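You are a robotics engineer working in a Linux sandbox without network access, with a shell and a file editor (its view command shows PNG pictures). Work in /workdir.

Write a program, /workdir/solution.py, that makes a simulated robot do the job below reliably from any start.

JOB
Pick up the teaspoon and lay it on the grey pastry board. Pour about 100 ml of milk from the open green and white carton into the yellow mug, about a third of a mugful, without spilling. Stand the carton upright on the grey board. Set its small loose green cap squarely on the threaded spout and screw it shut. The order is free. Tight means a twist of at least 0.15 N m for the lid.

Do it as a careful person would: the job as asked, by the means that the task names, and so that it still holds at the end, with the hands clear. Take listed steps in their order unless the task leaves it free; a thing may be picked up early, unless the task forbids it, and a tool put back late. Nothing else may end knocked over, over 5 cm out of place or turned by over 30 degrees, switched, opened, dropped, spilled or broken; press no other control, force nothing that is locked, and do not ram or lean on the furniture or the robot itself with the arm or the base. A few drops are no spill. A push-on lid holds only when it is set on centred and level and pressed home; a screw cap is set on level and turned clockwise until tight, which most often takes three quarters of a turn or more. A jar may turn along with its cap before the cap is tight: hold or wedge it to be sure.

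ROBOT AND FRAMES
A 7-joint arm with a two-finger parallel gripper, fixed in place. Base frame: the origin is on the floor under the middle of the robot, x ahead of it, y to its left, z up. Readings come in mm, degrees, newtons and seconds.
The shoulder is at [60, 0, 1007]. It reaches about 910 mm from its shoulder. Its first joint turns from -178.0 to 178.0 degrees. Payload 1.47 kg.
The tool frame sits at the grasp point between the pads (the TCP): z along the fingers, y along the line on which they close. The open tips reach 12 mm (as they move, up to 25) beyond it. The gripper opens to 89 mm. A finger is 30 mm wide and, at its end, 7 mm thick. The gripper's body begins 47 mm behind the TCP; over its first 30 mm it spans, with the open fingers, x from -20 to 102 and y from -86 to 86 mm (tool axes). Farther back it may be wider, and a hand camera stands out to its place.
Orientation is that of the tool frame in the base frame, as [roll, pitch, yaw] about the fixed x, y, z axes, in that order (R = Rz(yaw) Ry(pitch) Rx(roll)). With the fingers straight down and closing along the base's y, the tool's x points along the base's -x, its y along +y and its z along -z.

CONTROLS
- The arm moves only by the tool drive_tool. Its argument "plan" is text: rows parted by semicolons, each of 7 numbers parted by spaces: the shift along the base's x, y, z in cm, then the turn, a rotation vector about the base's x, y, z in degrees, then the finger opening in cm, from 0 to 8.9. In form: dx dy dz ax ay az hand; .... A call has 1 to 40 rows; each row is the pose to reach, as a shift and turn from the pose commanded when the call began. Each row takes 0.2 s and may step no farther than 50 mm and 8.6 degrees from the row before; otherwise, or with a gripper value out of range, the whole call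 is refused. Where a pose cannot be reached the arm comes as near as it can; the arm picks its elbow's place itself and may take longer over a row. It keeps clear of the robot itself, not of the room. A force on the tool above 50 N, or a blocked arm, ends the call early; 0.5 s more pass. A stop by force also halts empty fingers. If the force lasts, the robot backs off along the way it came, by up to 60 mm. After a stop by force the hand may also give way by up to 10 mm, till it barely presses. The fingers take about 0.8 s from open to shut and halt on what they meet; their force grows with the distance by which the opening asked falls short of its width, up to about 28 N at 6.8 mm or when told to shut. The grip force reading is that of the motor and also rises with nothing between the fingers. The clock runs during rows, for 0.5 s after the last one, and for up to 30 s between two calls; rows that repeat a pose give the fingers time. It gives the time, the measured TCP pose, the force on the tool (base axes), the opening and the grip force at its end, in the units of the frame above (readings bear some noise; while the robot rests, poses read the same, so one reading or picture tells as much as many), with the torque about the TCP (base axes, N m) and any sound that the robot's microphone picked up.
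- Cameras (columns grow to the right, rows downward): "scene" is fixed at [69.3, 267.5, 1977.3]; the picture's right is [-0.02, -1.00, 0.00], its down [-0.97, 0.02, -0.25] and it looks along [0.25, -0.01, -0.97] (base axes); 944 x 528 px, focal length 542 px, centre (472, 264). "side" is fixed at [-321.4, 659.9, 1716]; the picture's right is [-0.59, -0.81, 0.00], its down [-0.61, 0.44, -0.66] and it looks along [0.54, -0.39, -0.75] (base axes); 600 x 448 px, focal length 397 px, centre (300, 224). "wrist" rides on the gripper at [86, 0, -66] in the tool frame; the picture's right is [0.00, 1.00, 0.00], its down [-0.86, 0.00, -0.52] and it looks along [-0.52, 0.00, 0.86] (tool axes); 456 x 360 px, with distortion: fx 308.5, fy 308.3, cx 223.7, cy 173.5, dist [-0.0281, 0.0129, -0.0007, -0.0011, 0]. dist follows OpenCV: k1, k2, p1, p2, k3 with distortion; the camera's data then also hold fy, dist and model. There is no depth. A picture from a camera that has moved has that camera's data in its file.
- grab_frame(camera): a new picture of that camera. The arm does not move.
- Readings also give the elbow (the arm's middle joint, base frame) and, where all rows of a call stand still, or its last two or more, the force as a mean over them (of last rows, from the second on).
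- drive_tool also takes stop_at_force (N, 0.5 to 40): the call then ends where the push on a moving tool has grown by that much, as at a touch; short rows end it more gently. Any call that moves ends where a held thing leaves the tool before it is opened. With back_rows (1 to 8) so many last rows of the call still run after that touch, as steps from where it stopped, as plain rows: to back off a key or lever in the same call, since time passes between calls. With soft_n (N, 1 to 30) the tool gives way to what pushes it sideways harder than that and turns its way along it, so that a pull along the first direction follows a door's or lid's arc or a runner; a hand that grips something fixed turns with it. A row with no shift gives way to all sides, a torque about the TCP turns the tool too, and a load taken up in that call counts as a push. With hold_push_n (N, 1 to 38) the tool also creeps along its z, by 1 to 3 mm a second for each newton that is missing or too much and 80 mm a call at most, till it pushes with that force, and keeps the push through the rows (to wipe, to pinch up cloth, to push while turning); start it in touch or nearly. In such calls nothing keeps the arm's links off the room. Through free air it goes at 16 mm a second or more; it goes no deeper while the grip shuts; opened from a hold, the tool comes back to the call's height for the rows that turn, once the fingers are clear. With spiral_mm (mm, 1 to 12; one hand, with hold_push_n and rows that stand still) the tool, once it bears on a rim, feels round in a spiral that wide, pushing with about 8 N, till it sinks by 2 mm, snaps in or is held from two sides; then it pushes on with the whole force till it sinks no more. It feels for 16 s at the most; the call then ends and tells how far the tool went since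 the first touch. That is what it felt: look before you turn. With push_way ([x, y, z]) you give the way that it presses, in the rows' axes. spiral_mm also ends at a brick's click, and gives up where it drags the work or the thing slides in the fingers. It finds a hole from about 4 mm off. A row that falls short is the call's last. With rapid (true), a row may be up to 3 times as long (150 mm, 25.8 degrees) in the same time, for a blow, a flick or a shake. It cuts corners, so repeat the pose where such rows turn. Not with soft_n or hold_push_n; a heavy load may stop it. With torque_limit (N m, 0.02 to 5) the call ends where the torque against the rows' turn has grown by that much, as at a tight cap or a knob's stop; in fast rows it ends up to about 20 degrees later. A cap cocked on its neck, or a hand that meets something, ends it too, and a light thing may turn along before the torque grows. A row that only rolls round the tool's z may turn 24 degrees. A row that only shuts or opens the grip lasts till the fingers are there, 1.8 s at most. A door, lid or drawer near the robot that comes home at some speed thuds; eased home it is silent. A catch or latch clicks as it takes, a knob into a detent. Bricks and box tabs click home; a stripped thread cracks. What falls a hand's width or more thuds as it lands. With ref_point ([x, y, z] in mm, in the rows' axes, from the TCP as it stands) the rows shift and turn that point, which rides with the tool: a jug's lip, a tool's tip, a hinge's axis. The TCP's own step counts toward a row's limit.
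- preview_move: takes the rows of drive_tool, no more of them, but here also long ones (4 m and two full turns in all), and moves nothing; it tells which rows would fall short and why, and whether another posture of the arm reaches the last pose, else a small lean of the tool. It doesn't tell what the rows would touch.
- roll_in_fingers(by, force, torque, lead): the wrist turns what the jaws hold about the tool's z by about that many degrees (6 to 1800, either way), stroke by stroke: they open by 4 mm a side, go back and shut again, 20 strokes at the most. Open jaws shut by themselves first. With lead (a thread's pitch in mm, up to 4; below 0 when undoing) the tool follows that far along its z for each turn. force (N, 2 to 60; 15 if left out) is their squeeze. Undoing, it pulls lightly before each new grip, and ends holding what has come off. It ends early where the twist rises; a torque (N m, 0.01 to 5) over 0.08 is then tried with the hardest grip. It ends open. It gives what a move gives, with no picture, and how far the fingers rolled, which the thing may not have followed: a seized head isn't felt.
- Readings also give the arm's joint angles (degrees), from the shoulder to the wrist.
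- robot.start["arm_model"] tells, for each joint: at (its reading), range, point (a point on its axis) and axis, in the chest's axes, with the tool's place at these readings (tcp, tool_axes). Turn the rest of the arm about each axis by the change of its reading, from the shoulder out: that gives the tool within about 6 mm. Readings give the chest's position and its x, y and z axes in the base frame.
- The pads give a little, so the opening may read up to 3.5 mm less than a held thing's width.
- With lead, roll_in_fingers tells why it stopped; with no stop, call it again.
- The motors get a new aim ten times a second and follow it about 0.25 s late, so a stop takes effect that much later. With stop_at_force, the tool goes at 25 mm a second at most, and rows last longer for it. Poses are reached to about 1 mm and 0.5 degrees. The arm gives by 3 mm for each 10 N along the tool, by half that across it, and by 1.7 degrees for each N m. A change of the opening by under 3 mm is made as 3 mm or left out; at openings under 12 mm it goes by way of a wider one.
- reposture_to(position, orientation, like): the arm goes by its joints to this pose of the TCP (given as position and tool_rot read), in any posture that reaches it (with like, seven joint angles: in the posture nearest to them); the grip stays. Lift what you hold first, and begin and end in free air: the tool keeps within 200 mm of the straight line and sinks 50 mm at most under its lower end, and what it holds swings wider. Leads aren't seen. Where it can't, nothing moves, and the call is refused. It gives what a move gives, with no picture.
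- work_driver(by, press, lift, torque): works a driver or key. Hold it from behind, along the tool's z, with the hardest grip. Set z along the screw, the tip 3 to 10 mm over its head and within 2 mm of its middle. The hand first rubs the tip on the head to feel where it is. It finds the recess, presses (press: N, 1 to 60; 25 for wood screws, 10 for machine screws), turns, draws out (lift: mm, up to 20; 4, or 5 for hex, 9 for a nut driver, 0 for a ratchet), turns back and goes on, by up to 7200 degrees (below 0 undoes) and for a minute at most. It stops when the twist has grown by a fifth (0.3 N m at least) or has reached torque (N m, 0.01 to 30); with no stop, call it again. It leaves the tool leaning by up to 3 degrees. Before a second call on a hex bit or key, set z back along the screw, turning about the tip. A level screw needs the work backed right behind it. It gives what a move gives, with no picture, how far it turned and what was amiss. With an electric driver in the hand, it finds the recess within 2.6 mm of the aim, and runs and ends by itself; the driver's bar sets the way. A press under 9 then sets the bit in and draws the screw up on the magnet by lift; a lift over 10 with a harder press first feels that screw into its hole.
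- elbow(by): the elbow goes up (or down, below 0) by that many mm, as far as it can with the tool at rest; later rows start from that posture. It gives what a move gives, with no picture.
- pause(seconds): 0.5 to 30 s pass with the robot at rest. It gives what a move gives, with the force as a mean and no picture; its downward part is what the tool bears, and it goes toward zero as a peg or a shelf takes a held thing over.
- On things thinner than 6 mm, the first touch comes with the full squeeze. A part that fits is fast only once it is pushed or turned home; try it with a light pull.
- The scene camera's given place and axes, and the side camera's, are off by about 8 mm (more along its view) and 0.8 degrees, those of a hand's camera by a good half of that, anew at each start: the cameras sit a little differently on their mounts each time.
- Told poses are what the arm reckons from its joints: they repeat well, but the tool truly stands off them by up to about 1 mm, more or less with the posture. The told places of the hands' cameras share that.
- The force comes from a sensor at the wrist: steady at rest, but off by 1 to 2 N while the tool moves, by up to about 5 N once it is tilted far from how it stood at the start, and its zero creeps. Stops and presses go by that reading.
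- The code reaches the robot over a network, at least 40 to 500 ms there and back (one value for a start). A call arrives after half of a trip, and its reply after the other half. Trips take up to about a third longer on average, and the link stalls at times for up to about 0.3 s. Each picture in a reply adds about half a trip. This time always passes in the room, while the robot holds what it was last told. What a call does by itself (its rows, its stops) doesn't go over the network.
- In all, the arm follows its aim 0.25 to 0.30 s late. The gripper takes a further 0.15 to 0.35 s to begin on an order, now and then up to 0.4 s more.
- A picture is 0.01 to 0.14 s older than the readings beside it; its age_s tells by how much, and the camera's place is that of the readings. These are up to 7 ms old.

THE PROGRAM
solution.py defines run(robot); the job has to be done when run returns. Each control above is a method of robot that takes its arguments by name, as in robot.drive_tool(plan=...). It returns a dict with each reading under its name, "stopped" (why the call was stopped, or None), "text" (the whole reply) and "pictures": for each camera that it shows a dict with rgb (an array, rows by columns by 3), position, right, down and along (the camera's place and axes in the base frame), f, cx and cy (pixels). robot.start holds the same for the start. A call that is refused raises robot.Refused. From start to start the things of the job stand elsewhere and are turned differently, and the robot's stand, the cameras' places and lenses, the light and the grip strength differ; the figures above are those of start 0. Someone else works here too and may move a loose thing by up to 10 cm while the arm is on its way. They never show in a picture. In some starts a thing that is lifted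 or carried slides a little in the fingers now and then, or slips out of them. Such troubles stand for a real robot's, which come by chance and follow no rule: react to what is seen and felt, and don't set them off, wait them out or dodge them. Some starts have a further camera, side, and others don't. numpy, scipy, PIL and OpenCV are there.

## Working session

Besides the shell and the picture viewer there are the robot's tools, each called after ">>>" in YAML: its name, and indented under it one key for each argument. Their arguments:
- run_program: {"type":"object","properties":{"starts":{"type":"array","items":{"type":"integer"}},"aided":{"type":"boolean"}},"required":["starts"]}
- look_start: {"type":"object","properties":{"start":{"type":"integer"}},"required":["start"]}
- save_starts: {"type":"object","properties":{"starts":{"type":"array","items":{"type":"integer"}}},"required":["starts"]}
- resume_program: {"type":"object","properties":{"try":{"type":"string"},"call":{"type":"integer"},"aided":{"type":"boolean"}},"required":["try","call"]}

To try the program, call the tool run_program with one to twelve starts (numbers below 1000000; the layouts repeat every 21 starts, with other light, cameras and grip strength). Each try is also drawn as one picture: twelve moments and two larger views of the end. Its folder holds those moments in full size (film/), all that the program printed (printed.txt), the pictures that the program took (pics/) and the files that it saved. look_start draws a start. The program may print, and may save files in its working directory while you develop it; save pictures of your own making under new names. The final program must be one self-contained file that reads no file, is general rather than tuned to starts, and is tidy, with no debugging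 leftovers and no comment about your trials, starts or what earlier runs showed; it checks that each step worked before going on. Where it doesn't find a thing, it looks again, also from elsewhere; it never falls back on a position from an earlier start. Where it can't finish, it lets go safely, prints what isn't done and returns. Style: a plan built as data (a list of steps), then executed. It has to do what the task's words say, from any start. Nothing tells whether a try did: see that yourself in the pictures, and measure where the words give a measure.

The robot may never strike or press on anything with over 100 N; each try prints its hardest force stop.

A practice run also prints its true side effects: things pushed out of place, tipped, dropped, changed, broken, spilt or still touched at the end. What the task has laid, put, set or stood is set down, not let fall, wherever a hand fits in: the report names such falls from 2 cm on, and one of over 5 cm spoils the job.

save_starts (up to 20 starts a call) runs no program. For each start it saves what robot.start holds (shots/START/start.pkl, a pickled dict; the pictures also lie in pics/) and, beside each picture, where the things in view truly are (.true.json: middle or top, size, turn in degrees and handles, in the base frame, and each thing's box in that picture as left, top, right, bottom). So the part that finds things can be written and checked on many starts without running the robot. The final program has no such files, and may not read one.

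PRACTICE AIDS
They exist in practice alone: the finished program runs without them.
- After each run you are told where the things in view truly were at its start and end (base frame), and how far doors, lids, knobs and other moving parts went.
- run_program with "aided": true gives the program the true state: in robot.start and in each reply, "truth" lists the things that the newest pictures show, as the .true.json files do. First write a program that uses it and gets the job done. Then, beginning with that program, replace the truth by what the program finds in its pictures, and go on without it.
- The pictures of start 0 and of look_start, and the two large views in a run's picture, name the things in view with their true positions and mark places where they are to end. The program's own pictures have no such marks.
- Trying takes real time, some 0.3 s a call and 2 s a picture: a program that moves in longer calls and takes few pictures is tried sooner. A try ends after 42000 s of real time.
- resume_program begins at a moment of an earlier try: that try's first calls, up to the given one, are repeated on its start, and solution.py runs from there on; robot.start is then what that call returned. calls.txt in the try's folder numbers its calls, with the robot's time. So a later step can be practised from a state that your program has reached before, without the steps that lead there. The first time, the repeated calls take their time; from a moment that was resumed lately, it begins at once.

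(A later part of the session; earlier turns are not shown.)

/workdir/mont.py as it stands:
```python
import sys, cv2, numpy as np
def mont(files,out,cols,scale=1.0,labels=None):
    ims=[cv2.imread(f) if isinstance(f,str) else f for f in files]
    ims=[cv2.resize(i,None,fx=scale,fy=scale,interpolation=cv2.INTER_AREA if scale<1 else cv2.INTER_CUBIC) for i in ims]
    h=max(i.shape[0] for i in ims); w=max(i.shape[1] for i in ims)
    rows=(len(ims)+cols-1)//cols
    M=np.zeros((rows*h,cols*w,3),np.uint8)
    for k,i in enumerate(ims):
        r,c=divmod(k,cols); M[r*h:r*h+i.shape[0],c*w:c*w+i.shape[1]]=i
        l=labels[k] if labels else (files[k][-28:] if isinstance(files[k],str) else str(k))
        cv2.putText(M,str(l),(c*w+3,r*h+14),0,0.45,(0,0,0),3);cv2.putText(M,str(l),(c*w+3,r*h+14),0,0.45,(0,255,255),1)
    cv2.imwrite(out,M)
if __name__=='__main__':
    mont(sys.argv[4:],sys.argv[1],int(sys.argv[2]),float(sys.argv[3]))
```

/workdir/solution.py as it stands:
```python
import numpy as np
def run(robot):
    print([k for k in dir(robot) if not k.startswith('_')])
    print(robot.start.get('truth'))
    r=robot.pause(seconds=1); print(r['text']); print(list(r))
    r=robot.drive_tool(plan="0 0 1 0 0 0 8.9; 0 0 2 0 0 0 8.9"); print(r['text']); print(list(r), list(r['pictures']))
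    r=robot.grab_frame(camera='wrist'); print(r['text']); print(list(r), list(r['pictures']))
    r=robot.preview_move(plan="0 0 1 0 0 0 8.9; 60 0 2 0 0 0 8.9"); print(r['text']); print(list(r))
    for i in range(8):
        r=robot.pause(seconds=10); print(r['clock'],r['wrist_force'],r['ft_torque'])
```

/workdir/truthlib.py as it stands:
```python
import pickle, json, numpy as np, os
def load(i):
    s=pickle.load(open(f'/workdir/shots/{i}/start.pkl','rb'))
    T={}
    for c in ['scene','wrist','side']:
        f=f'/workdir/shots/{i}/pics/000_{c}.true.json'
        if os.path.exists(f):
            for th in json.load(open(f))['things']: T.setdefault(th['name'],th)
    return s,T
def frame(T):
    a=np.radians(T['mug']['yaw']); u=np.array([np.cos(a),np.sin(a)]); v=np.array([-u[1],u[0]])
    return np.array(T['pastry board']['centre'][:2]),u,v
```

View /workdir/v/a.png

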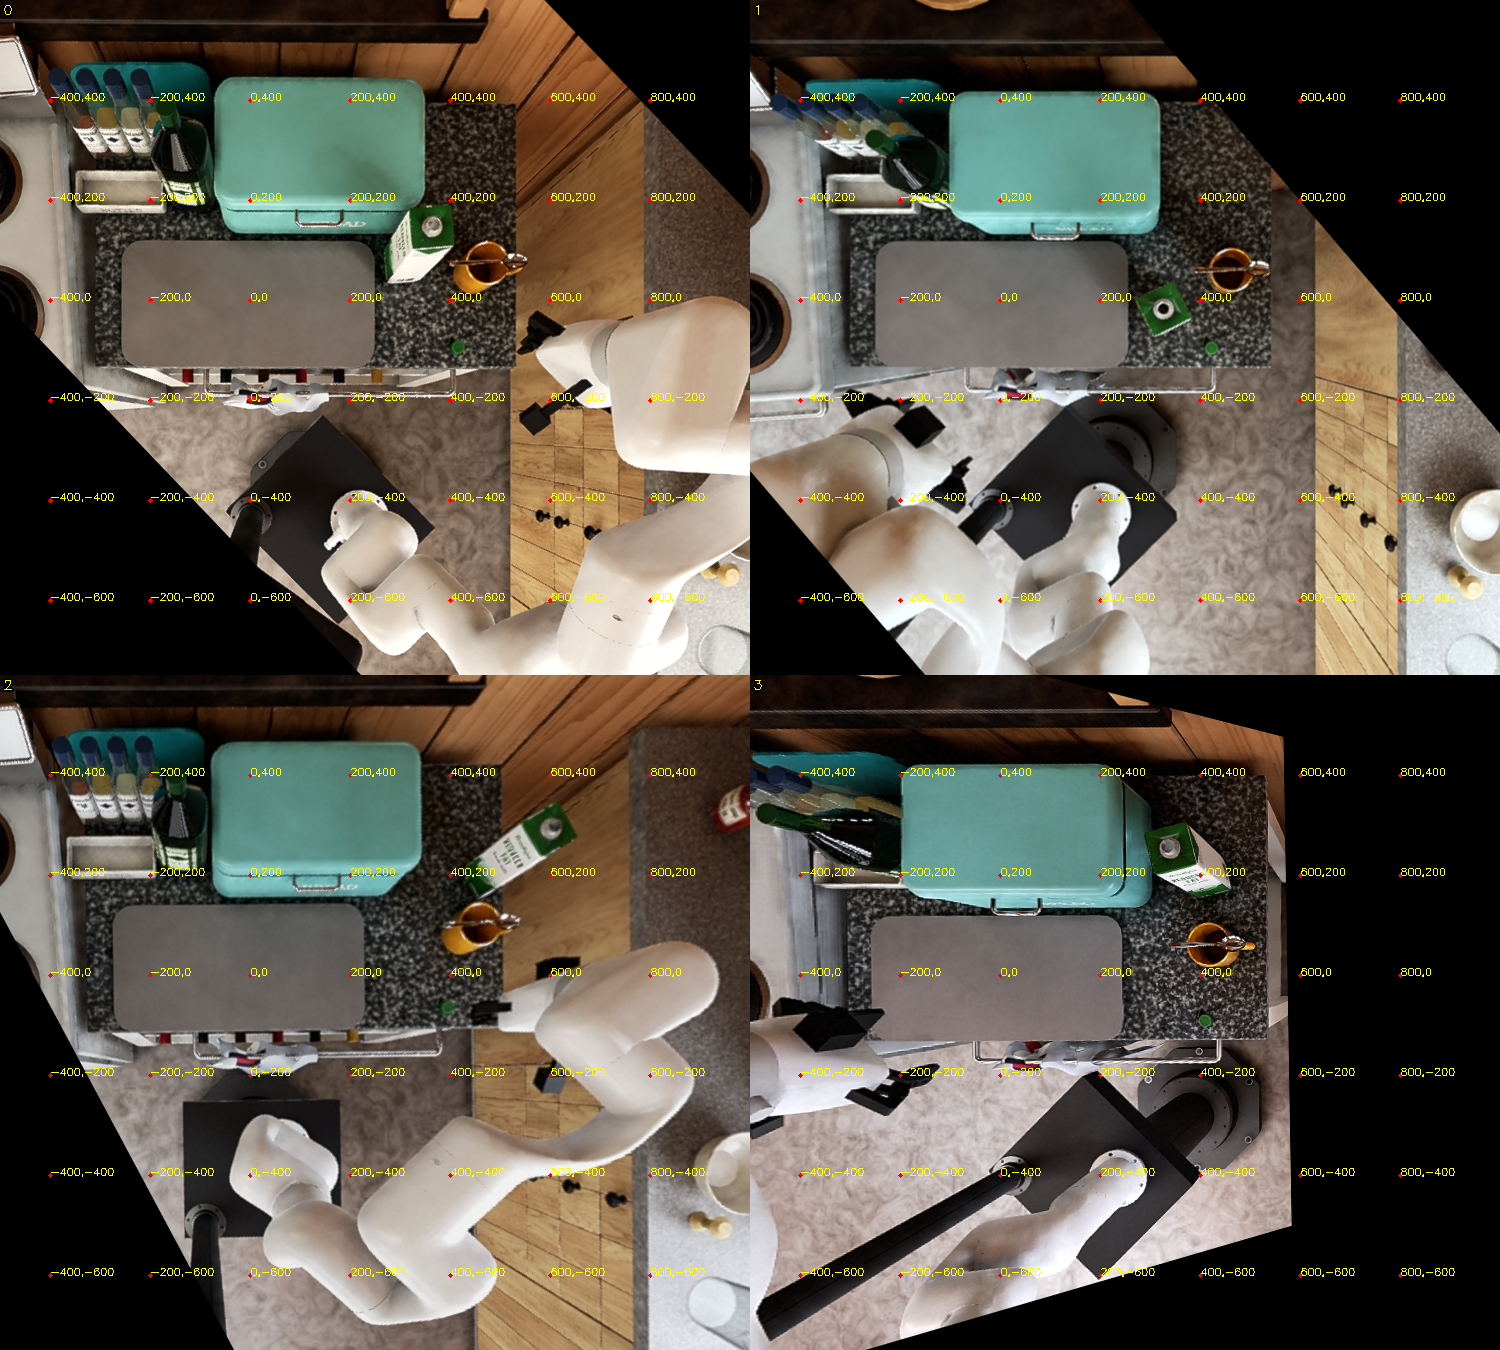

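```bash
cd /workdir; cat > kin.py <<'E'
import numpy as np
from scipy.spatial.transform import Rotation as Rot
class Model:
    def __init__(s,start):
        m=start['arm_model']; c=np.array(start['chest position'],float)
        s.at=np.radians(m['at']); s.rng=np.radians(m['range']); s.pt=np.array(m['point'])+c
        s.ax=np.array(m['axis']); s.ax/=np.linalg.norm(s.ax,axis=1)[:,None]
        s.tcp=np.array(m['tcp'])+c; s.R=Rot.from_matrix(np.array(m['tool_axes']).T).as_matrix()
    def fk(s,q):
        R=np.eye(3); t=np.zeros(3); P=[];A=[]
        for i in range(7):
            P.append(R@s.pt[i]+t); A.append(R@s.ax[i])
            k=s.ax[i]; a=q[i]-s.at[i]; K=np.array([[0,-k[2],k[1]],[k[2],0,-k[0]],[-k[1],k[0],0]])
            Ri=np.eye(3)+np.sin(a)*K+(1-np.cos(a))*K@K
            t=R@(s.pt[i]-Ri@s.pt[i])+t; R=R@Ri
        return R@s.tcp+t,R@s.R,np.array(P),np.array(A)
    def ik(s,p,R,q,pref=None,n=150):
        q=np.array(q,float)
        for k in range(n):
            pp,RR,P,A=s.fk(q)
            e=np.r_[(p-pp)/300,Rot.from_matrix(R@RR.T).as_rotvec()]
            J=np.r_[np.cross(A,pp-P).T/300,A.T]
            Ji=J.T@np.linalg.inv(J@J.T+1e-3*np.eye(6))
            dq=Ji@e
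            if pref is not None and k<n-15: dq+=(np.eye(7)-Ji@J)@(0.3*(pref-q)*np.array([.3,.3,1,.3,.3,.3,.05]))
            dq*=min(1,0.3/max(abs(dq).max(),1e-9))
            q=np.clip(q+dq,s.rng[:,0],s.rng[:,1])
            if abs(dq).max()<1e-4: break
        return q,np.linalg.norm(e)
E
python3 - <<'E'
from truthlib import *; from kin import *
np.set_printoptions(precision=0,suppress=True,linewidth=150)
def side(d,roll=0,pitch=0):
    z=np.r_[d,0]; x=np.array([0,0,1.]); R=np.c_[x,np.cross(z,x),z]
    return R@Rot.from_euler('y',pitch,degrees=True).as_matrix()@Rot.from_euler('z',roll,degrees=True).as_matrix()
for i in [0,1,3,5,19]:
    s,T=load(i); o,u,v=frame(T); M=Model(s)
    W=lambda a,b,z:np.r_[o+a*u+b*v,z]
    f=lambda p:np.r_[(p[:2]-o)@u,(p[:2]-o)@v,p[2]]
    print('start',i)
    for ang in [0,25,45]:
        d=u*np.cos(np.radians(ang))+v*np.sin(np.radians(ang)); n=np.array([-d[1],d[0]])
        m=o+445*u+60*v
        for name,p,roll in [('pick',W(130,0,960),0),('pour',np.r_[m-120*n,990],-85)]:
            az=np.arctan2(p[1]-250*d[1],p[0]-250*d[0]-60)
            best=None
            for q5 in (-90,90):
              for q7 in (-90,0,90):
                q0=np.r_[az,np.radians([-10,0,50,q5,90,q7])]
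                q,e=M.ik(p,side(d,roll),q0,q0)
                if e<1e-2 and q7==0:
                    _,_,P,_=M.fk(q); print('  ',ang,name,np.degrees(q),'elbow',f(P[3]),'wrist',f(P[4]))
E
```

```text
start 0
   0 pick [ 87.  40.  -0.  93. -58. 119. 142.] elbow [  85. -273. 1198.] wrist [-117.  -47. 1020.]
   0 pick [ 37. 105.  90.  95. 135. 177.  59.] elbow [ 223. -155.  933.] wrist [-117.  -66.  921.]
   0 pour [ 52.   7.   0. 139. -85.  94.  61.] elbow [ 228. -358. 1292.] wrist [ 198. -103. 1053.]
   0 pour [-29. 111.  83. 143. 134. 155. -26.] elbow [ 486. -320.  898.] wrist [ 198. -125.  950.]
   25 pick [ 91.  24.   0. 119. -73. 102. 146.] elbow [ 116. -326. 1253.] wrist [ -76. -143. 1023.]
   25 pick [ 24. 109.  86. 123. 135. 166.  63.] elbow [ 286. -166.  910.] wrist [ -65. -166.  925.]
   25 pour [  35.   -8.   -1.  155. -121.   72.   68.] elbow [ 241. -430. 1304.] wrist [ 287. -185. 1057.]
   25 pour [-60. -88.  97. 162.  16. -22.  -6.] elbow [ -33. -318. 1009.] wrist [ 303. -221.  976.]
   45 pick [ 92.  12.  -0. 138. -89.  91. 150.] elbow [ 156. -366. 1283.] wrist [ -18. -202. 1026.]
   45 pick [  9. 113.  80. 142. 136. 149.  65.] elbow [ 352. -197.  883.] wrist [   4. -223.  928.]
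   45 pour [  17.   -8.   -1.  154. -161.   57.   84.] elbow [ 243. -435. 1305.] wrist [ 365. -209. 1065.]
   45 pour [ 25.  25.  -6. 152.  20. -86. -84.] elbow [ 301. -284. 1251.] wrist [ 356. -200.  914.]
start 1
   0 pick [ 83.  35.  -0. 102. -61. 115. 143.] elbow [  60. -276. 1218.] wrist [-117.  -45. 1021.]
   0 pick [ 28. 106.  88. 104. 132. 176.  57.] elbow [ 221. -158.  927.] wrist [-117.  -64.  918.]
   0 pour [ 43.   6.  -0. 140. -91.  89.  61.] elbow [ 191. -359. 1293.] wrist [ 198. -103. 1053.]
   0 pour [ -54. -116.   96.  144.   49.   33.  -28.] elbow [ -61. -349.  873.] wrist [ 198. -124.  949.]
   25 pick [ 86.  19.   0. 127. -76.  99. 147.] elbow [  92. -332. 1266.] wrist [ -76. -141. 1024.]
   25 pick [ 14. 110.  83. 131. 133. 162.  62.] elbow [ 285. -182.  900.] wrist [ -65. -165.  924.]
   25 pour [  26.   -5.   -1.  152. -130.   67.   70.] elbow [ 198. -418. 1303.] wrist [ 285. -182. 1059.]
   25 pour [-74. -88.  96. 158.  12. -32.  -4.] elbow [ -44. -257. 1013.] wrist [ 304. -221.  979.]
   45 pick [ 86.   7.  -0. 145. -94.  88. 152.] elbow [ 131. -376. 1291.] wrist [ -19. -200. 1027.]
   45 pick [  -6. -116.  104.  148.   54.   29.   59.] elbow [ -44. -565.  867.] wrist [   2. -221.  921.]
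   45 pour [   9.   -3.   -1.  149. -169.   56.   89.] elbow [ 209. -415. 1303.] wrist [ 361. -205. 1066.]
   45 pour [ 15.  27.  -4. 147.  11. -83. -84.] elbow [ 281. -290. 1245.] wrist [ 356. -200.  914.]
start 3
   0 pick [-13.  21.   0. 124. -63. 108. 149.] elbow [  21. -260. 1261.] wrist [-117.  -39. 1025.]
   0 pick [-81. 105.  81. 124. 117. 178.  44.] elbow [ 224. -135.  921.] wrist [-117.  -53.  906.]
   0 pour [ -63.    1.   -1.  146. -105.   80.   63.] elbow [ 120. -339. 1299.] wrist [ 198. -100. 1055.]
   0 pour [-159. -107.  102.  148.   63.   11.  -40.] elbow [-131. -233.  913.] wrist [ 198. -113.  936.]
   25 pick [-10.   6.   0. 146. -81.  95. 152.] elbow [  54. -324. 1293.] wrist [ -79. -136. 1027.]
   25 pick [-98. 114.  74. 148. 122. 158.  55.] elbow [ 280. -193.  875.] wrist [ -67. -161.  917.]
   25 pour [ -83.   -5.   -1.  151. -150.   60.   78.] elbow [ 120. -371. 1303.] wrist [ 281. -173. 1063.]
   25 pour [-72.  27.  -8. 147.  31. -82. -85.] elbow [ 189. -236. 1245.] wrist [ 272. -153.  914.]
   45 pick [ -12.   -8.   -1.  162. -101.   85.  155.] elbow [  96. -381. 1304.] wrist [ -22. -197. 1029.]
   45 pick [-96. -91.  99. 170.  -3.   4. 102.] elbow [-158. -536.  995.] wrist [   8. -227.  976.]
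start 5
   0 pick [ 32.  19.   0. 128. -62. 107. 150.] elbow [  19. -253. 1268.] wrist [-117.  -37. 1026.]
   0 pour [ -20.   -2.   -1.  149. -107.   79.   64.] elbow [ 111. -334. 1301.] wrist [ 198.  -99. 1055.]
   0 pour [-116.  -94.   99.  155.   32.   -1.  -17.] elbow [-145. -202.  978.] wrist [ 198. -130.  962.]
   25 pick [ 36.   3.   0. 149. -80.  95. 153.] elbow [  54. -318. 1296.] wrist [ -79. -135. 1028.]
   25 pick [-55. 114.  72. 151. 118. 158.  53.] elbow [ 280. -184.  874.] wrist [ -68. -160.  914.]
   25 pour [ -41.   -6.   -1.  152. -153.   59.   80.] elbow [ 109. -361. 1304.] wrist [ 280. -171. 1064.]
   25 pour [-31.  26.  -8. 149.  28. -84. -85.] elbow [ 191. -228. 1248.] wrist [ 272. -154.  914.]
   45 pick [  34.  -11.   -1.  166. -101.   85.  155.] elbow [  98. -378. 1305.] wrist [ -22. -197. 1029.]
   45 pick [-47. -89.  97. 173. -13.   5. 110.] elbow [-155. -537. 1005.] wrist [   6. -225.  985.]
start 19
   0 pick [ 75.  37.  -0.  99. -68. 110. 140.] elbow [  29. -304. 1210.] wrist [-117.  -49. 1018.]
   0 pick [ 21. 105.  90. 103. 147. 168.  71.] elbow [ 205. -213.  932.] wrist [-117.  -72.  935.]
   0 pour [ 36.  14.  -0. 128. -97.  85.  58.] elbow [ 157. -370. 1278.] wrist [ 198. -105. 1051.]
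   0 pour [ -71. -116.   91.  132.   52.   30.  -29.] elbow [ -76. -331.  878.] wrist [ 198. -123.  947.]
   25 pick [ 76.  21.   0. 125. -85.  94. 146.] elbow [  58. -362. 1262.] wrist [ -76. -143. 1023.]
   25 pick [  4. 109.  85. 130. 146. 153.  72.] elbow [ 278. -249.  909.] wrist [ -63. -169.  936.]
   25 pour [  21.    6.   -1.  139. -134.   63.   71.] elbow [ 173. -418. 1293.] wrist [ 285. -181. 1059.]
   25 pour [-87. -90.  94. 145.   7. -32.   1.] elbow [ -45. -258. 1002.] wrist [ 304. -222.  985.]
   45 pick [  74.    9.   -0.  142. -105.   82.  152.] elbow [  91. -407. 1288.] wrist [ -19. -200. 1027.]
   45 pick [-40. -93.  99. 117. 171. -23. -74.] elbow [-158. -466.  985.] wrist [ -96. -123.  939.]
   45 pour [   7.    8.    0.  134. -171.   53.   89.] elbow [ 195. -419. 1290.] wrist [ 361. -205. 1065.]
   45 pour [ 13.  33.  -4. 132.   9. -75. -85.] elbow [ 249. -324. 1225.] wrist [ 355. -199.  914.]
```

```bash
cd /workdir; cat > explib.py <<'E'
import pickle
np.set_printoptions(precision=2,suppress=True,linewidth=170)
Z=np.array([0,0,1.])
def unit(v): v=np.array(v,float); return v/np.linalg.norm(v)
def hdir(a): return np.array([np.cos(np.radians(a)),np.sin(np.radians(a)),0])
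def frameR(x,z):
    z=unit(z); x=unit(x-z*(x@z)); return np.c_[x,np.cross(z,x),z]
def down(a,tilt=0):
    return frameR(hdir(a),-Z)@Rot.from_euler('y',tilt,degrees=True).as_matrix()
def rv(axis,deg): return Rot.from_rotvec(unit(axis)*np.radians(deg)).as_matrix()
class H:
    def __init__(s,robot):
        s.r=robot; s.last=robot.start; s.open=8.9; s.pics=[]; s.sync()
    def sync(s):
        s.p=np.array(s.last['position'],float); s.R=Rot.from_euler('xyz',s.last['tool_rot'],degrees=True).as_matrix()
    def meas(s): return np.array(s.last['position'],float),Rot.from_euler('xyz',s.last['tool_rot'],degrees=True).as_matrix()
    def show(s,tag=''):
        r=s.last; print(tag,'t',r['clock'],'p',r['position'],'rot',r['tool_rot'],'F',r.get('mean force',r['wrist_force']),'T',r['ft_torque'],'w',r['gripper_width'],r['gripper_force'],'q',np.round(r['joint angles']).astype(int).tolist(),r['stopped'] or '', {k:v for k,v in r.items() if k not in KNOWN})
    def path(s,poses,**kw):
        for i in range(0,len(poses),40):
            rows=[]
            for p,R,o in poses[i:i+40]:
                rows.append(' '.join('%.3f'%x for x in [*((p-s.p)/10),*Rot.from_matrix(R@s.R.T).as_rotvec(degrees=True),o]))
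            s.last=s.r.drive_tool(plan='; '.join(rows),**kw)
            if s.last['stopped'] or 'hold_push_n' in kw: s.sync(); break
            s.p,s.R=p.copy(),R.copy()
        s.open=o
        return s.last
    def line(s,p0,R0,p,R,step=35,dstep=6,o=None,ease=True):
        w=Rot.from_matrix(R@R0.T).as_rotvec(); n=max(np.linalg.norm(p-p0)/step,np.degrees(np.linalg.norm(w))/dstep)
        n=int(max(1,np.ceil(n*(1.57 if ease else 1)))); out=[]
        for k in range(1,n+1):
            t=k/n
            if ease: t=(1-np.cos(np.pi*t))/2
            out.append((p0+(p-p0)*t,Rot.from_rotvec(w*t).as_matrix()@R0,s.open if o is None else o))
        return out
    def go(s,p=None,R=None,step=45,dstep=8,o=None,ease=True,**kw):
        p=s.p if p is None else np.array(p,float); R=s.R if R is None else R
        return s.path(s.line(s.p,s.R,p,R,step,dstep,o,ease),**kw)
    def grip(s,o): return s.path([(s.p,s.R,o)]*2)
    def pause(s,t): s.last=s.r.pause(seconds=t); return s.last
    def repost(s,p,R,like):
        s.last=s.r.reposture_to(position=list(map(float,p)),orientation=Rot.from_matrix(R).as_euler('xyz',degrees=True).tolist(),like=list(map(float,like))); s.sync()
    def pic(s,c='wrist'):
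        r=s.r.grab_frame(camera=c); p=dict(r['pictures'][c]); p['tcp'],p['R']=s.meas(); p['truth']=r.get('truth'); p['cam']=c; s.pics.append(p)
        pickle.dump(s.pics,open('pics.pkl','wb')); return p
KNOWN={'stopped','text','clock','position','tool_rot','wrist_force','mean force','ft_torque','gripper_width','gripper_force','joint angles','elbow','chest position','chest axes','truth','pictures',"joints allow a turn about the tool's z of"}
def truth(r): return {t['name']:t for t in r['truth']}
E
cat > mk.sh <<'E'
cat kin.py explib.py $1 > solution.py
E
cat > e1.py <<'E'
def run(robot):
    h=H(robot); T=truth(robot.start); M=Model(robot.start)
    print(T['milk carton'],T['mug'])
    ua=T['mug']['yaw']; u=hdir(ua); v=hdir(ua+90); o=np.array(T['pastry board']['centre']); o[2]=0
    W=lambda a,b,z:o+a*u+b*v+z*Z
    def repost(p,R):
        az=np.arctan2(p[1],p[0]-60); q0=np.r_[az,np.radians([0,0,90,0,90,0])]
        q,e=M.ik(p,R,q0,q0); print('ik',np.degrees(q),e); h.repost(p,R,np.degrees(q)); h.show('repost')
    repost(W(300,0,1230),down(ua+90,0))
    h.pic()
    c=np.array(T['milk carton']['centre']); c[2]=0; cy=T['milk carton']['yaw']
    a=ua+90+(cy-ua+45)%90-45
    for da,z in [(0,1200),(90,1130),(-90,1130),(0,1110)]:
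        h.go(c+z*Z,down(a+da)); h.show('look'); h.pic()
    h.go(c+1042*Z,stop_at_force=8); h.show('down'); h.pic()
    h.pause(1.5); h.show('tare')
    h.grip(0); h.show('grip'); h.pause(1); h.show()
    h.go(c+1070*Z,step=15); h.show('lift'); h.pause(1.5); h.show('weigh'); h.pic()
    h.go(W(130,0,1070),down(ua+90),step=25); h.show('over'); h.pause(1.5); h.show('weigh')
    h.go(W(130,0,1040),step=5,ease=False,stop_at_force=4); h.show('touch'); h.pause(1); h.show()
    h.grip(8.9); h.show('open'); h.pause(1); h.show()
    h.go(W(130,0,1130)); h.pic()
    print(truth(h.last)['milk carton'])
    sp=np.array(T['teaspoon']['handles'][0])
    h.go(sp+200*Z,down(ua)); h.pic()
    h.go(sp+60*Z,down(ua),o=3); h.pic()
    h.go(sp+60*Z,down(ua+180-1),o=3); h.pic()
    h.go(sp+60*Z,down(ua+90),o=3); h.pic()
    h.go(sp+60*Z,down(ua),o=3); h.show()
E
sh mk.sh e1.py
```

```text
(no output)
```

>>> run_program:
  starts: [1]
  aided: true

```text
start 1: the program ran to its end; ended at 85 s after 35 calls; force stops 0; side effects: none; picture: runs/004_start1/film.png
truly, at the start (base frame, mm): teaspoon middle [597.0, 174.0, 935.0], turned -45.0 degrees; pastry board middle [240.0, 446.0, 848.0], turned -45.0 degrees; milk carton middle [426.0, 197.0, 961.0], turned -62.0 degrees; mug middle [611.0, 160.0, 887.0], turned -45.0 degrees
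truly, at the end (base frame, mm): teaspoon middle [597.0, 174.0, 935.0], turned -45.0 degrees; pastry board middle [240.0, 446.0, 848.0], turned -45.0 degrees; milk carton middle [332.0, 354.0, 968.0], turned -45.0 degrees; mug middle [611.0, 160.0, 887.0], turned -45.0 degrees; lid middle [474.0, 92.0, 850.0], turned -45.0 degrees; slice of bread middle [551.0, 487.0, 856.0]; bread box lid middle [509.0, 530.0, 983.0], turned to -0.0 degrees (shut 0.0, open 92.0); wine cart drawer middle [404.0, 375.0, 754.0], slid to 0.0 (shut 0.0, open 328.0); bread box middle [509.0, 531.0, 902.0], turned -45.0 degrees; slice of bread middle [452.0, 586.0, 856.0]
truly, parts that move: bread box lid turns from 0 (shut) to 92 (open) degrees: -0 at the start, -0 to -0 on the way, -0 at the end; wine cart drawer slides from 0 (shut) to 328 (open) mm: 0 at the start, 0 to 0 on the way, 0 at the end
89]  {}
look t 25.2 p [426.4, 196.7, 1110.7] rot [179.6, -0.1, 27.9] F [0.2, -0.1, 0.1] T [0.03, 0.02, -0.01] w 88.7 0.0 q [26, -12, 2, 106, 0, 86, 0]  {}
down t 29.4 p [426.4, 197.0, 1042.7] rot [179.6, -0.1, 27.8] F [0.3, -0.1, 0.0] T [0.03, 0.06, 0.0] w 88.7 0.0 q [26, -12, 3, 118, 0, 75, 0]  {}
tare t 32.5 p [426.4, 197.0, 1042.7] rot [179.6, -0.1, 27.8] F [0.2, -0.1, 0.01] T [0.02, 0.04, 0.0] w 88.7 0.1 q [26, -12, 3, 118, 0, 75, 0]  {}
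grip t 35.1 p [426.2, 197.2, 1043.0] rot [179.6, -0.2, 27.8] F [0.38, 0.24, 0.81] T [0.02, 0.04, 0.0] w 65.5 22.5 q [26, -12, 3, 118, 0, 75, 0]  {}
 t 37.0 p [426.2, 197.2, 1043.0] rot [179.6, -0.2, 27.8] F [0.95, 0.55, 2.47] T [0.03, 0.02, 0.0] w 65.5 23.0 q [26, -12, 3, 118, 0, 75, 0]  {}
lift t 38.6 p [425.8, 196.7, 1070.5] rot [179.6, 0.0, 27.8] F [0.4, -0.1, -4.3] T [0.01, 0.06, -0.01] w 65.5 22.7 q [25, -12, 3, 113, 0, 79, 0]  {}
weigh t 41.1 p [425.9, 196.8, 1070.7] rot [179.6, -0.1, 27.8] F [0.28, -0.07, -4.15] T [0.0, 0.06, 0.0] w 65.5 22.3 q [25, -12, 3, 113, 0, 79, 0]  {}
over t 45.1 p [331.8, 354.6, 1070.1] rot [179.8, -0.1, 44.9] F [0.2, 0.1, -4.0] T [-0.02, 0.03, -0.01] w 65.5 22.9 q [36, -7, 16, 107, 2, 79, 6]  {}
weigh t 47.6 p [332.0, 354.3, 1070.1] rot [179.8, -0.2, 44.8] F [0.23, 0.02, -4.06] T [0.0, 0.04, 0.0] w 65.5 22.5 q [36, -7, 16, 107, 2, 79, 6]  {}
touch t 50.1 p [332.2, 354.0, 1049.9] rot [179.8, -0.2, 44.8] F [0.1, 0.1, -2.4] T [0.03, 0.0, 0.0] w 65.5 22.8 q [35, -7, 16, 111, 2, 76, 6] stopped in row 6: the force on the tool changed by as much as was asked; the commanded pose now lies on the row's line, as far along as the tool got {'stopped in row 6': "the force on the tool changed by as much as was asked; the commanded pose now lies on the row's line, as far along as the tool got"}
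 t 52.0 p [332.2, 354.1, 1049.9] rot [179.8, -0.2, 44.8] F [0.22, 0.1, -2.81] T [0.05, 0.0, -0.01] w 65.5 22.7 q [35, -7, 16, 111, 2, 76, 6]  {}
open t 54.1 p [332.2, 354.0, 1049.8] rot [179.8, -0.2, 44.8] F [0.1, -0.11, -0.52] T [0.02, 0.04, 0.0] w 88.7 0.0 q [35, -7, 16, 111, 2, 76, 6]  {}
 t 56.1 p [332.2, 354.1, 1049.9] rot [179.8, -0.2, 44.8] F [0.21, -0.11, 0.03] T [0.03, 0.03, 0.0] w 88.7 0.0 q [35, -7, 16, 111, 2, 76, 6]  {}
{'name': 'milk carton', 'centre': [332.0, 354.0, 968.0], 'size': [69.0, 69.0, 233.0], 'yaw': -45.0, 'tilt': 0, 'foot_top_z': [852.0, 1085.0]}
 t 84.7 p [582.8, 186.8, 994.0] rot [179.9, 0.1, -45.0] F [0.3, 0.2, 0.1] T [-0.02, 0.05, -0.01] w 29.6 0.2 q [19, 16, 1, 92, 0, 72, 65]  {}
```

```bash
cd /workdir; ls runs/004_start1 runs/004_start1/pics | head -60; head -9 runs/004_start1/printed.txt | cut -c1-330; python3 mont.py v/a.png 4 1 runs/004_start1/pics/*wrist.png
```

```text
runs/004_start1:
calls.txt
film
film.png
pics
pics.pkl
printed.txt
solution.py

runs/004_start1/pics:
000_scene.json
000_scene.png
000_side.json
000_side.png
000_wrist.json
000_wrist.png
002_wrist.json
002_wrist.png
005_wrist.json
005_wrist.png
008_wrist.json
008_wrist.png
011_wrist.json
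011_wrist.png
014_wrist.json
014_wrist.png
016_wrist.json
016_wrist.png
024_wrist.json
024_wrist.png
035_wrist.json
035_wrist.png
038_wrist.json
038_wrist.png
040_wrist.json
040_wrist.png
043_wrist.json
043_wrist.png
046_wrist.json
046_wrist.png
{'name': 'milk carton', 'centre': [426.0, 197.0, 961.0], 'size': [69.0, 69.0, 233.0], 'yaw': -62.0, 'tilt': 0, 'foot_top_z': [845.0, 1078.0]} {'name': 'mug', 'centre': [611.0, 160.0, 887.0], 'size': [117.0, 78.0, 84.0], 'yaw': -45.0, 'tilt': 0, 'foot_top_z': [845.0, 929.0], 'handles': [[647.0, 124.0, 893.0]]}
ik [ 30.78   5.61   0.02  65.67  -0.01 108.71 -14.19] 0.0001934647571884178
repost t 3.4 p [452.0, 233.9, 1229.6] rot [-179.8, 0.2, 45.1] F [0.2, 0.0, -0.3] T [-0.01, 0.05, 0.0] w 88.7 0.0 q [32, 6, -2, 65, 0, 109, -14]  {}
look t 6.0 p [426.2, 196.5, 1200.2] rot [180.0, -0.1, 28.0] F [0.2, 0.0, -0.1] T [0.0, 0.03, -0.01] w 88.7 0.1 q [31, -7, -3, 85, 0, 101, 0]  {}
look t 11.2 p [425.9, 197.2, 1130.3] rot [179.9, -0.1, 117.8] F [0.3, 0.1, 0.0] T [-0.01, 0.05, 0.0] w 88.7 0.0 q [36, -11, -7, 102, -1, 89, -88]  {}
look t 20.0 p [426.3, 196.8, 1130.1] rot [179.8, -0.2, -61.8] F [0.1, 0.0, 0.0] T [0.0, 0.01, -0.01] w 88.7 0.1 q [19, -11, 8, 102, 1, 89, 89]  {}
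look t 25.2 p [426.4, 196.7, 1110.7] rot [179.6, -0.1, 27.9] F [0.2, -0.1, 0.1] T [0.03, 0.02, -0.01] w 88.7 0.0 q [26, -12, 2, 106, 0, 86, 0]  {}
down t 29.4 p [426.4, 197.0, 1042.7] rot [179.6, -0.1, 27.8] F [0.3, -0.1, 0.0] T [0.03, 0.06, 0.0] w 88.7 0.0 q [26, -12, 3, 118, 0, 75, 0]  {}
tare t 32.5 p [426.4, 197.0, 1042.7] rot [179.6, -0.1, 27.8] F [0.2, -0.1, 0.01] T [0.02, 0.04, 0.0] w 88.7 0.1 q [26, -12, 3, 118, 0, 75, 0]  {}
```

View /workdir/v/a.png

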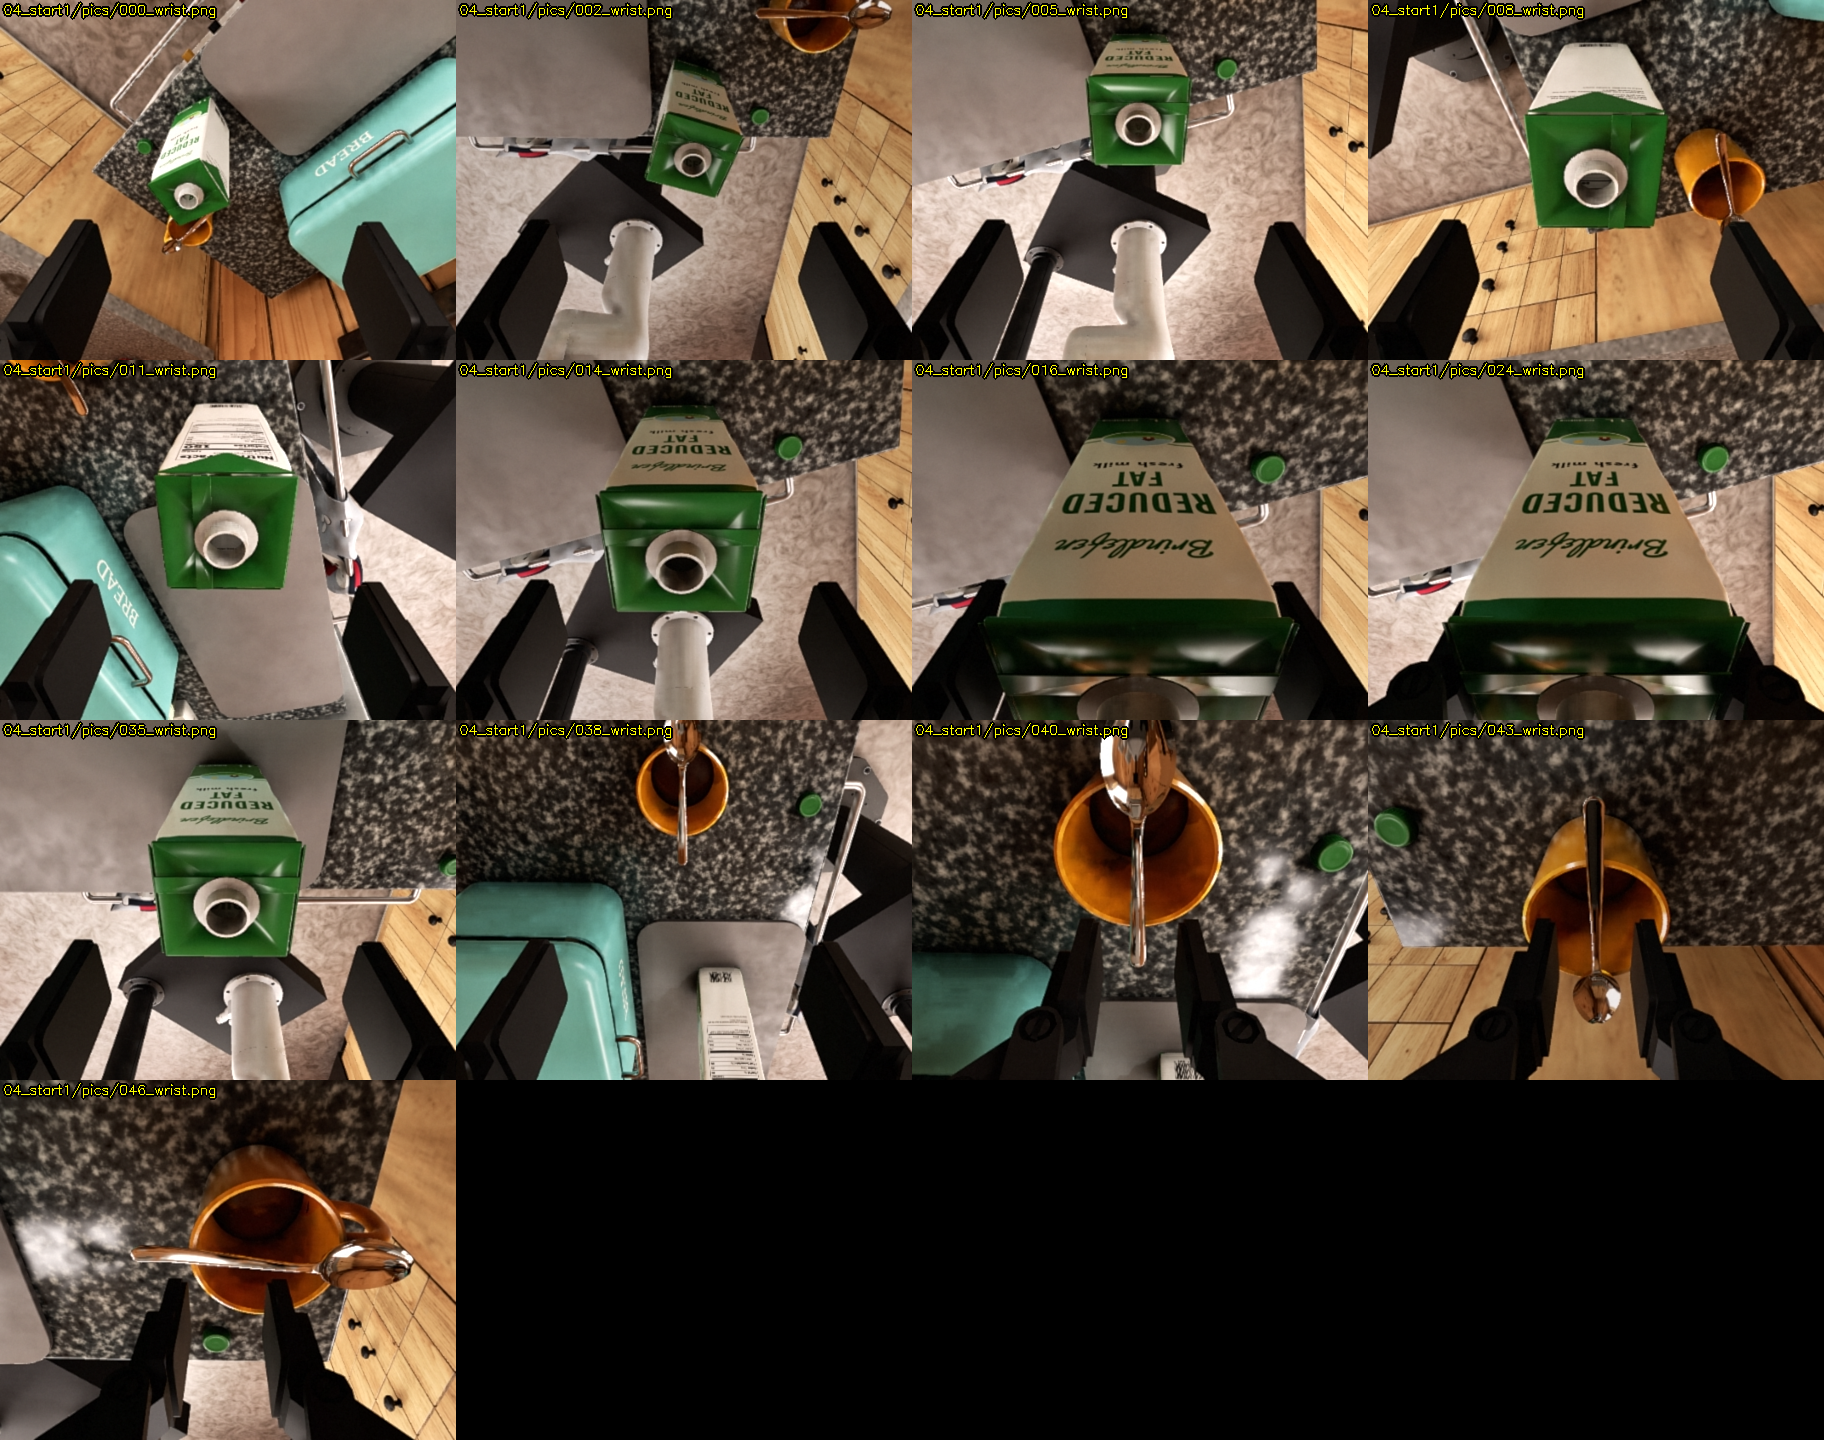

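```bash
cd /workdir; tail -3 runs/004_start1/calls.txt | cut -c1-200; cat > e2.py <<'E'
def run(robot):
    h=H(robot); h.open=3
    print(list(robot.start))
    M=Model(pickle.load(open('/workdir/shots/1/start.pkl','rb'))) if 'arm_model' not in robot.start else Model(robot.start)
    ua=-45; u=hdir(ua); v=hdir(ua+90); o=np.array([240,446,0.])
    W=lambda a,b,z:o+a*u+b*v+z*Z
    h.go(W(440,60,980),o=2.4); h.go(W(440,60,948),step=10,stop_at_force=3); h.show('down'); h.pic()
    h.grip(0); h.show('grip'); h.pic()
    h.go(W(440,60,1000),step=15); h.show('lift'); h.pic(); print(truth(h.last)['teaspoon'])
    h.go(W(440,60,1150)); h.go(W(-60,70,1150)); h.go(W(-60,70,900)); print(truth(h.last)['teaspoon'])
    h.go(W(-60,70,865),step=3,ease=False,stop_at_force=2.5); h.show('touch'); print(truth(h.last)['teaspoon']); h.pic()
    h.grip(2.4); h.show('open'); h.go(h.p+50*Z);  print(truth(h.last)['teaspoon']); h.pic()
    h.go(W(-20,-20,1200),o=8.9)
    Rs=frameR(Z,u); p=W(20,0,1150); az=np.arctan2(p[1]-250*u[1],p[0]-250*u[0]-60); q0=np.r_[az,np.radians([20,0,110,-70,100,140])]
    q,e=M.ik(p,Rs,q0,q0); h.repost(p,Rs,np.degrees(q)); h.show('side'); h.pic()
    h.go(W(50,0,957)); h.pic(); h.go(W(130,0,957),step=10,stop_at_force=4); h.pause(2); h.show('tare')
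    h.grip(0); h.show('grip')
    h.go(W(130,0,1000),step=10); h.pause(2); h.show('weigh'); h.pic(); h.pic('scene'); h.pic('side')
    def pose(th):
        R=rv(u,-th); lip=R@(128*Z+10*v)
        return W(445,50,929+12+26)-lip, R@Rs
    p,R=pose(70); h.go(np.r_[p[:2],1030],step=25); h.pause(2); h.show('weigh')
    h.go(p+15*Z,R,step=10,dstep=4); h.pause(2); h.show('70');h.pic('side')
E
sh mk.sh e2.py
```

```text
33 79.4 s drive_tool
34 79.8 s grab_frame
35 84.7 s drive_tool
```

>>> resume_program:
  try: "004_start1"
  call: 47
  aided: true

```text
refused: call: 1 to 35 in that try
```

>>> resume_program:
  try: "004_start1"
  call: 35
  aided: true

```text
start 1: the program ran to its end; ended at 158 s after 33 calls; force stops 0; side effects: milk tipped; milk is still touched; picture: runs/005_start1/film.png
truly, at the start (base frame, mm): teaspoon middle [597.0, 174.0, 935.0], turned -45.0 degrees; pastry board middle [240.0, 446.0, 848.0], turned -45.0 degrees; milk carton middle [426.0, 197.0, 961.0], turned -62.0 degrees; mug middle [611.0, 160.0, 887.0], turned -45.0 degrees
truly, at the end (base frame, mm): teaspoon middle [250.0, 534.0, 859.0], turned -45.0 degrees; pastry board middle [240.0, 446.0, 848.0], turned -45.0 degrees; milk carton middle [511.0, 87.0, 951.0], turned -45.0 degrees; mug middle [611.0, 160.0, 887.0], turned -45.0 degrees; wine cart drawer middle [404.0, 375.0, 754.0], slid to 0.0 (shut 0.0, open 328.0); slice of bread middle [551.0, 487.0, 856.0]
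truly, parts that move: bread box lid turns from 0 (shut) to 92 (open) degrees: -0 at the start, -0 to -0 on the way, -0 at the end; wine cart drawer slides from 0 (shut) to 328 (open) mm: 0 at the start, 0 to 0 on the way, 0 at the end
1] w 6.7 22.7 q [18, 17, 0, 90, 0, 73, 63]  {}
{'name': 'teaspoon', 'centre': [597.0, 174.0, 987.0], 'size': [140.0, 29.0, 14.0], 'yaw': -45.0, 'tilt': 1, 'foot_top_z': [978.0, 995.0], 'handles': [[583.0, 188.0, 986.0]]}
{'name': 'teaspoon', 'centre': [250.0, 534.0, 886.0], 'size': [140.0, 29.0, 14.0], 'yaw': -45.0, 'tilt': 1, 'foot_top_z': [878.0, 895.0], 'handles': [[237.0, 548.0, 886.0]]}
touch t 107.7 p [246.8, 537.6, 877.2] rot [179.9, 0.1, -44.9] F [0.1, -0.3, 0.9] T [0.01, 0.02, -0.01] w 6.7 22.5 q [55, 25, 18, 100, -9, 56, 122] stopped in row 10: the force on the tool changed by as much as was asked; the commanded pose now lies on the row's line, as far along as the tool got {'stopped in row 10': "the force on the tool changed by as much as was asked; the commanded pose now lies on the row's line, as far along as the tool got"}
{'name': 'teaspoon', 'centre': [250.0, 534.0, 864.0], 'size': [140.0, 29.0, 14.0], 'yaw': -45.0, 'tilt': 1, 'foot_top_z': [855.0, 872.0], 'handles': [[237.0, 548.0, 863.0]]}
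open t 110.3 p [246.7, 537.8, 877.4] rot [179.9, 0.1, -44.9] F [0.02, -0.2, 0.75] T [0.03, 0.05, -0.01] w 24.1 0.1 q [55, 25, 18, 100, -9, 56, 122]  {}
{'name': 'teaspoon', 'centre': [250.0, 534.0, 859.0], 'size': [140.0, 29.0, 14.0], 'yaw': -45.0, 'tilt': 5, 'foot_top_z': [851.0, 867.0], 'handles': [[236.0, 548.0, 859.0]]}
side t 118.2 p [253.8, 431.6, 1150.2] rot [16.6, -90.0, 118.3] F [-1.3, -0.7, -0.5] T [-0.03, -0.02, 0.18] w 88.7 0.2 q [94, 35, -2, 74, -70, 134, 116]  {}
tare t 129.2 p [331.9, 354.1, 956.3] rot [12.7, -90.0, 122.1] F [-1.27, -0.35, -0.53] T [-0.03, -0.01, 0.14] w 88.7 0.0 q [84, 35, -2, 102, -60, 113, 143]  {}
grip t 131.8 p [331.9, 354.2, 956.5] rot [151.4, -90.0, -16.3] F [-1.94, -0.2, -0.29] T [0.02, 0.12, 0.16] w 66.1 22.7 q [85, 35, -2, 102, -60, 114, 143]  {}
weigh t 137.2 p [332.2, 354.2, 999.6] rot [157.2, -90.0, -22.1] F [-1.05, -0.42, -4.57] T [-0.03, -0.03, 0.15] w 66.1 22.8 q [85, 30, -3, 102, -62, 116, 139]  {}
weigh t 147.4 p [502.7, 79.8, 1029.7] rot [155.9, -90.0, -20.9] F [-1.02, -0.5, -4.37] T [-0.01, 0.0, 0.15] w 66.1 22.9 q [62, -2, -18, 142, -92, 90, 140]  {}
70 t 156.9 p [503.1, 79.3, 947.6] rot [90.0, -20.1, 45.1] F [-0.86, -0.62, -4.45] T [0.08, -0.1, 0.16] w 66.1 22.7 q [60, 12, -17, 142, -90, 86, 83]  {}
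```

```bash
cd /workdir; tail -1 runs/005_start1/calls.txt | cut -c1-200; cat > e3.py <<'E'
def run(robot):
    h=H(robot); h.open=0
    ua=-45; u=hdir(ua); v=hdir(ua+90); o=np.array([240,446,0.])
    W=lambda a,b,z:o+a*u+b*v+z*Z
    Rs=frameR(Z,u)
    h.last=robot.pause(seconds=1); h.sync()
    def pose(th):
        R=rv(u,-th); lip=R@(128*Z+10*v)
        return W(445,50,929+12+26)-lip, R@Rs
    f0=None
    for th in np.arange(71,96,1.0):
        h.go(*pose(th)); a=h.last['wrist_force'][2]; out=[]
        for k in range(2):
            r=h.pause(1); out.append(r['mean force'][2])
        if f0 is None: f0=out[-1]
        print(th,r['clock'],a,out,r['ft_torque'],{k:v for k,v in r.items() if k not in KNOWN})
        if out[-1]-f0>0.3: h.pic('side'); h.pic('scene')
        if out[-1]-f0>0.9: break
    h.go(*pose(71),dstep=4); h.pause(2); h.show('back'); T=truth(h.last); print(T['mug'],T['milk carton'])
    h.go(np.r_[h.p[:2],1030],Rs,step=10,dstep=4); h.pause(2); h.show('up')
    h.go(W(130,0,1000),step=25); h.pause(2); h.show('weigh')
    h.go(W(130,0,950),step=5,ease=False,stop_at_force=3); h.show('touch'); h.grip(8.9); h.pause(2); h.show('tare')
    h.go(W(50,0,957),step=20); h.go(W(20,0,1150)); h.pic('scene')
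    M=Model(robot.start); p=W(300,0,1200); R=down(ua+180-30); q0=np.r_[np.arctan2(p[1],p[0]-60),np.radians([0,0,90,0,90,-90])]
    q,e=M.ik(p,R,q0,q0); h.repost(p,R,np.degrees(q)); h.show()
    h.go(W(520,60,1060),down(ua+180)); h.pic()
    h.go(W(480,60,1000),down(ua+180)); h.pic()
    h.go(W(440,60,1000),down(ua+180,25)); h.pic()
E
sh mk.sh e3.py
```

```text
68 157.4 s grab_frame
```

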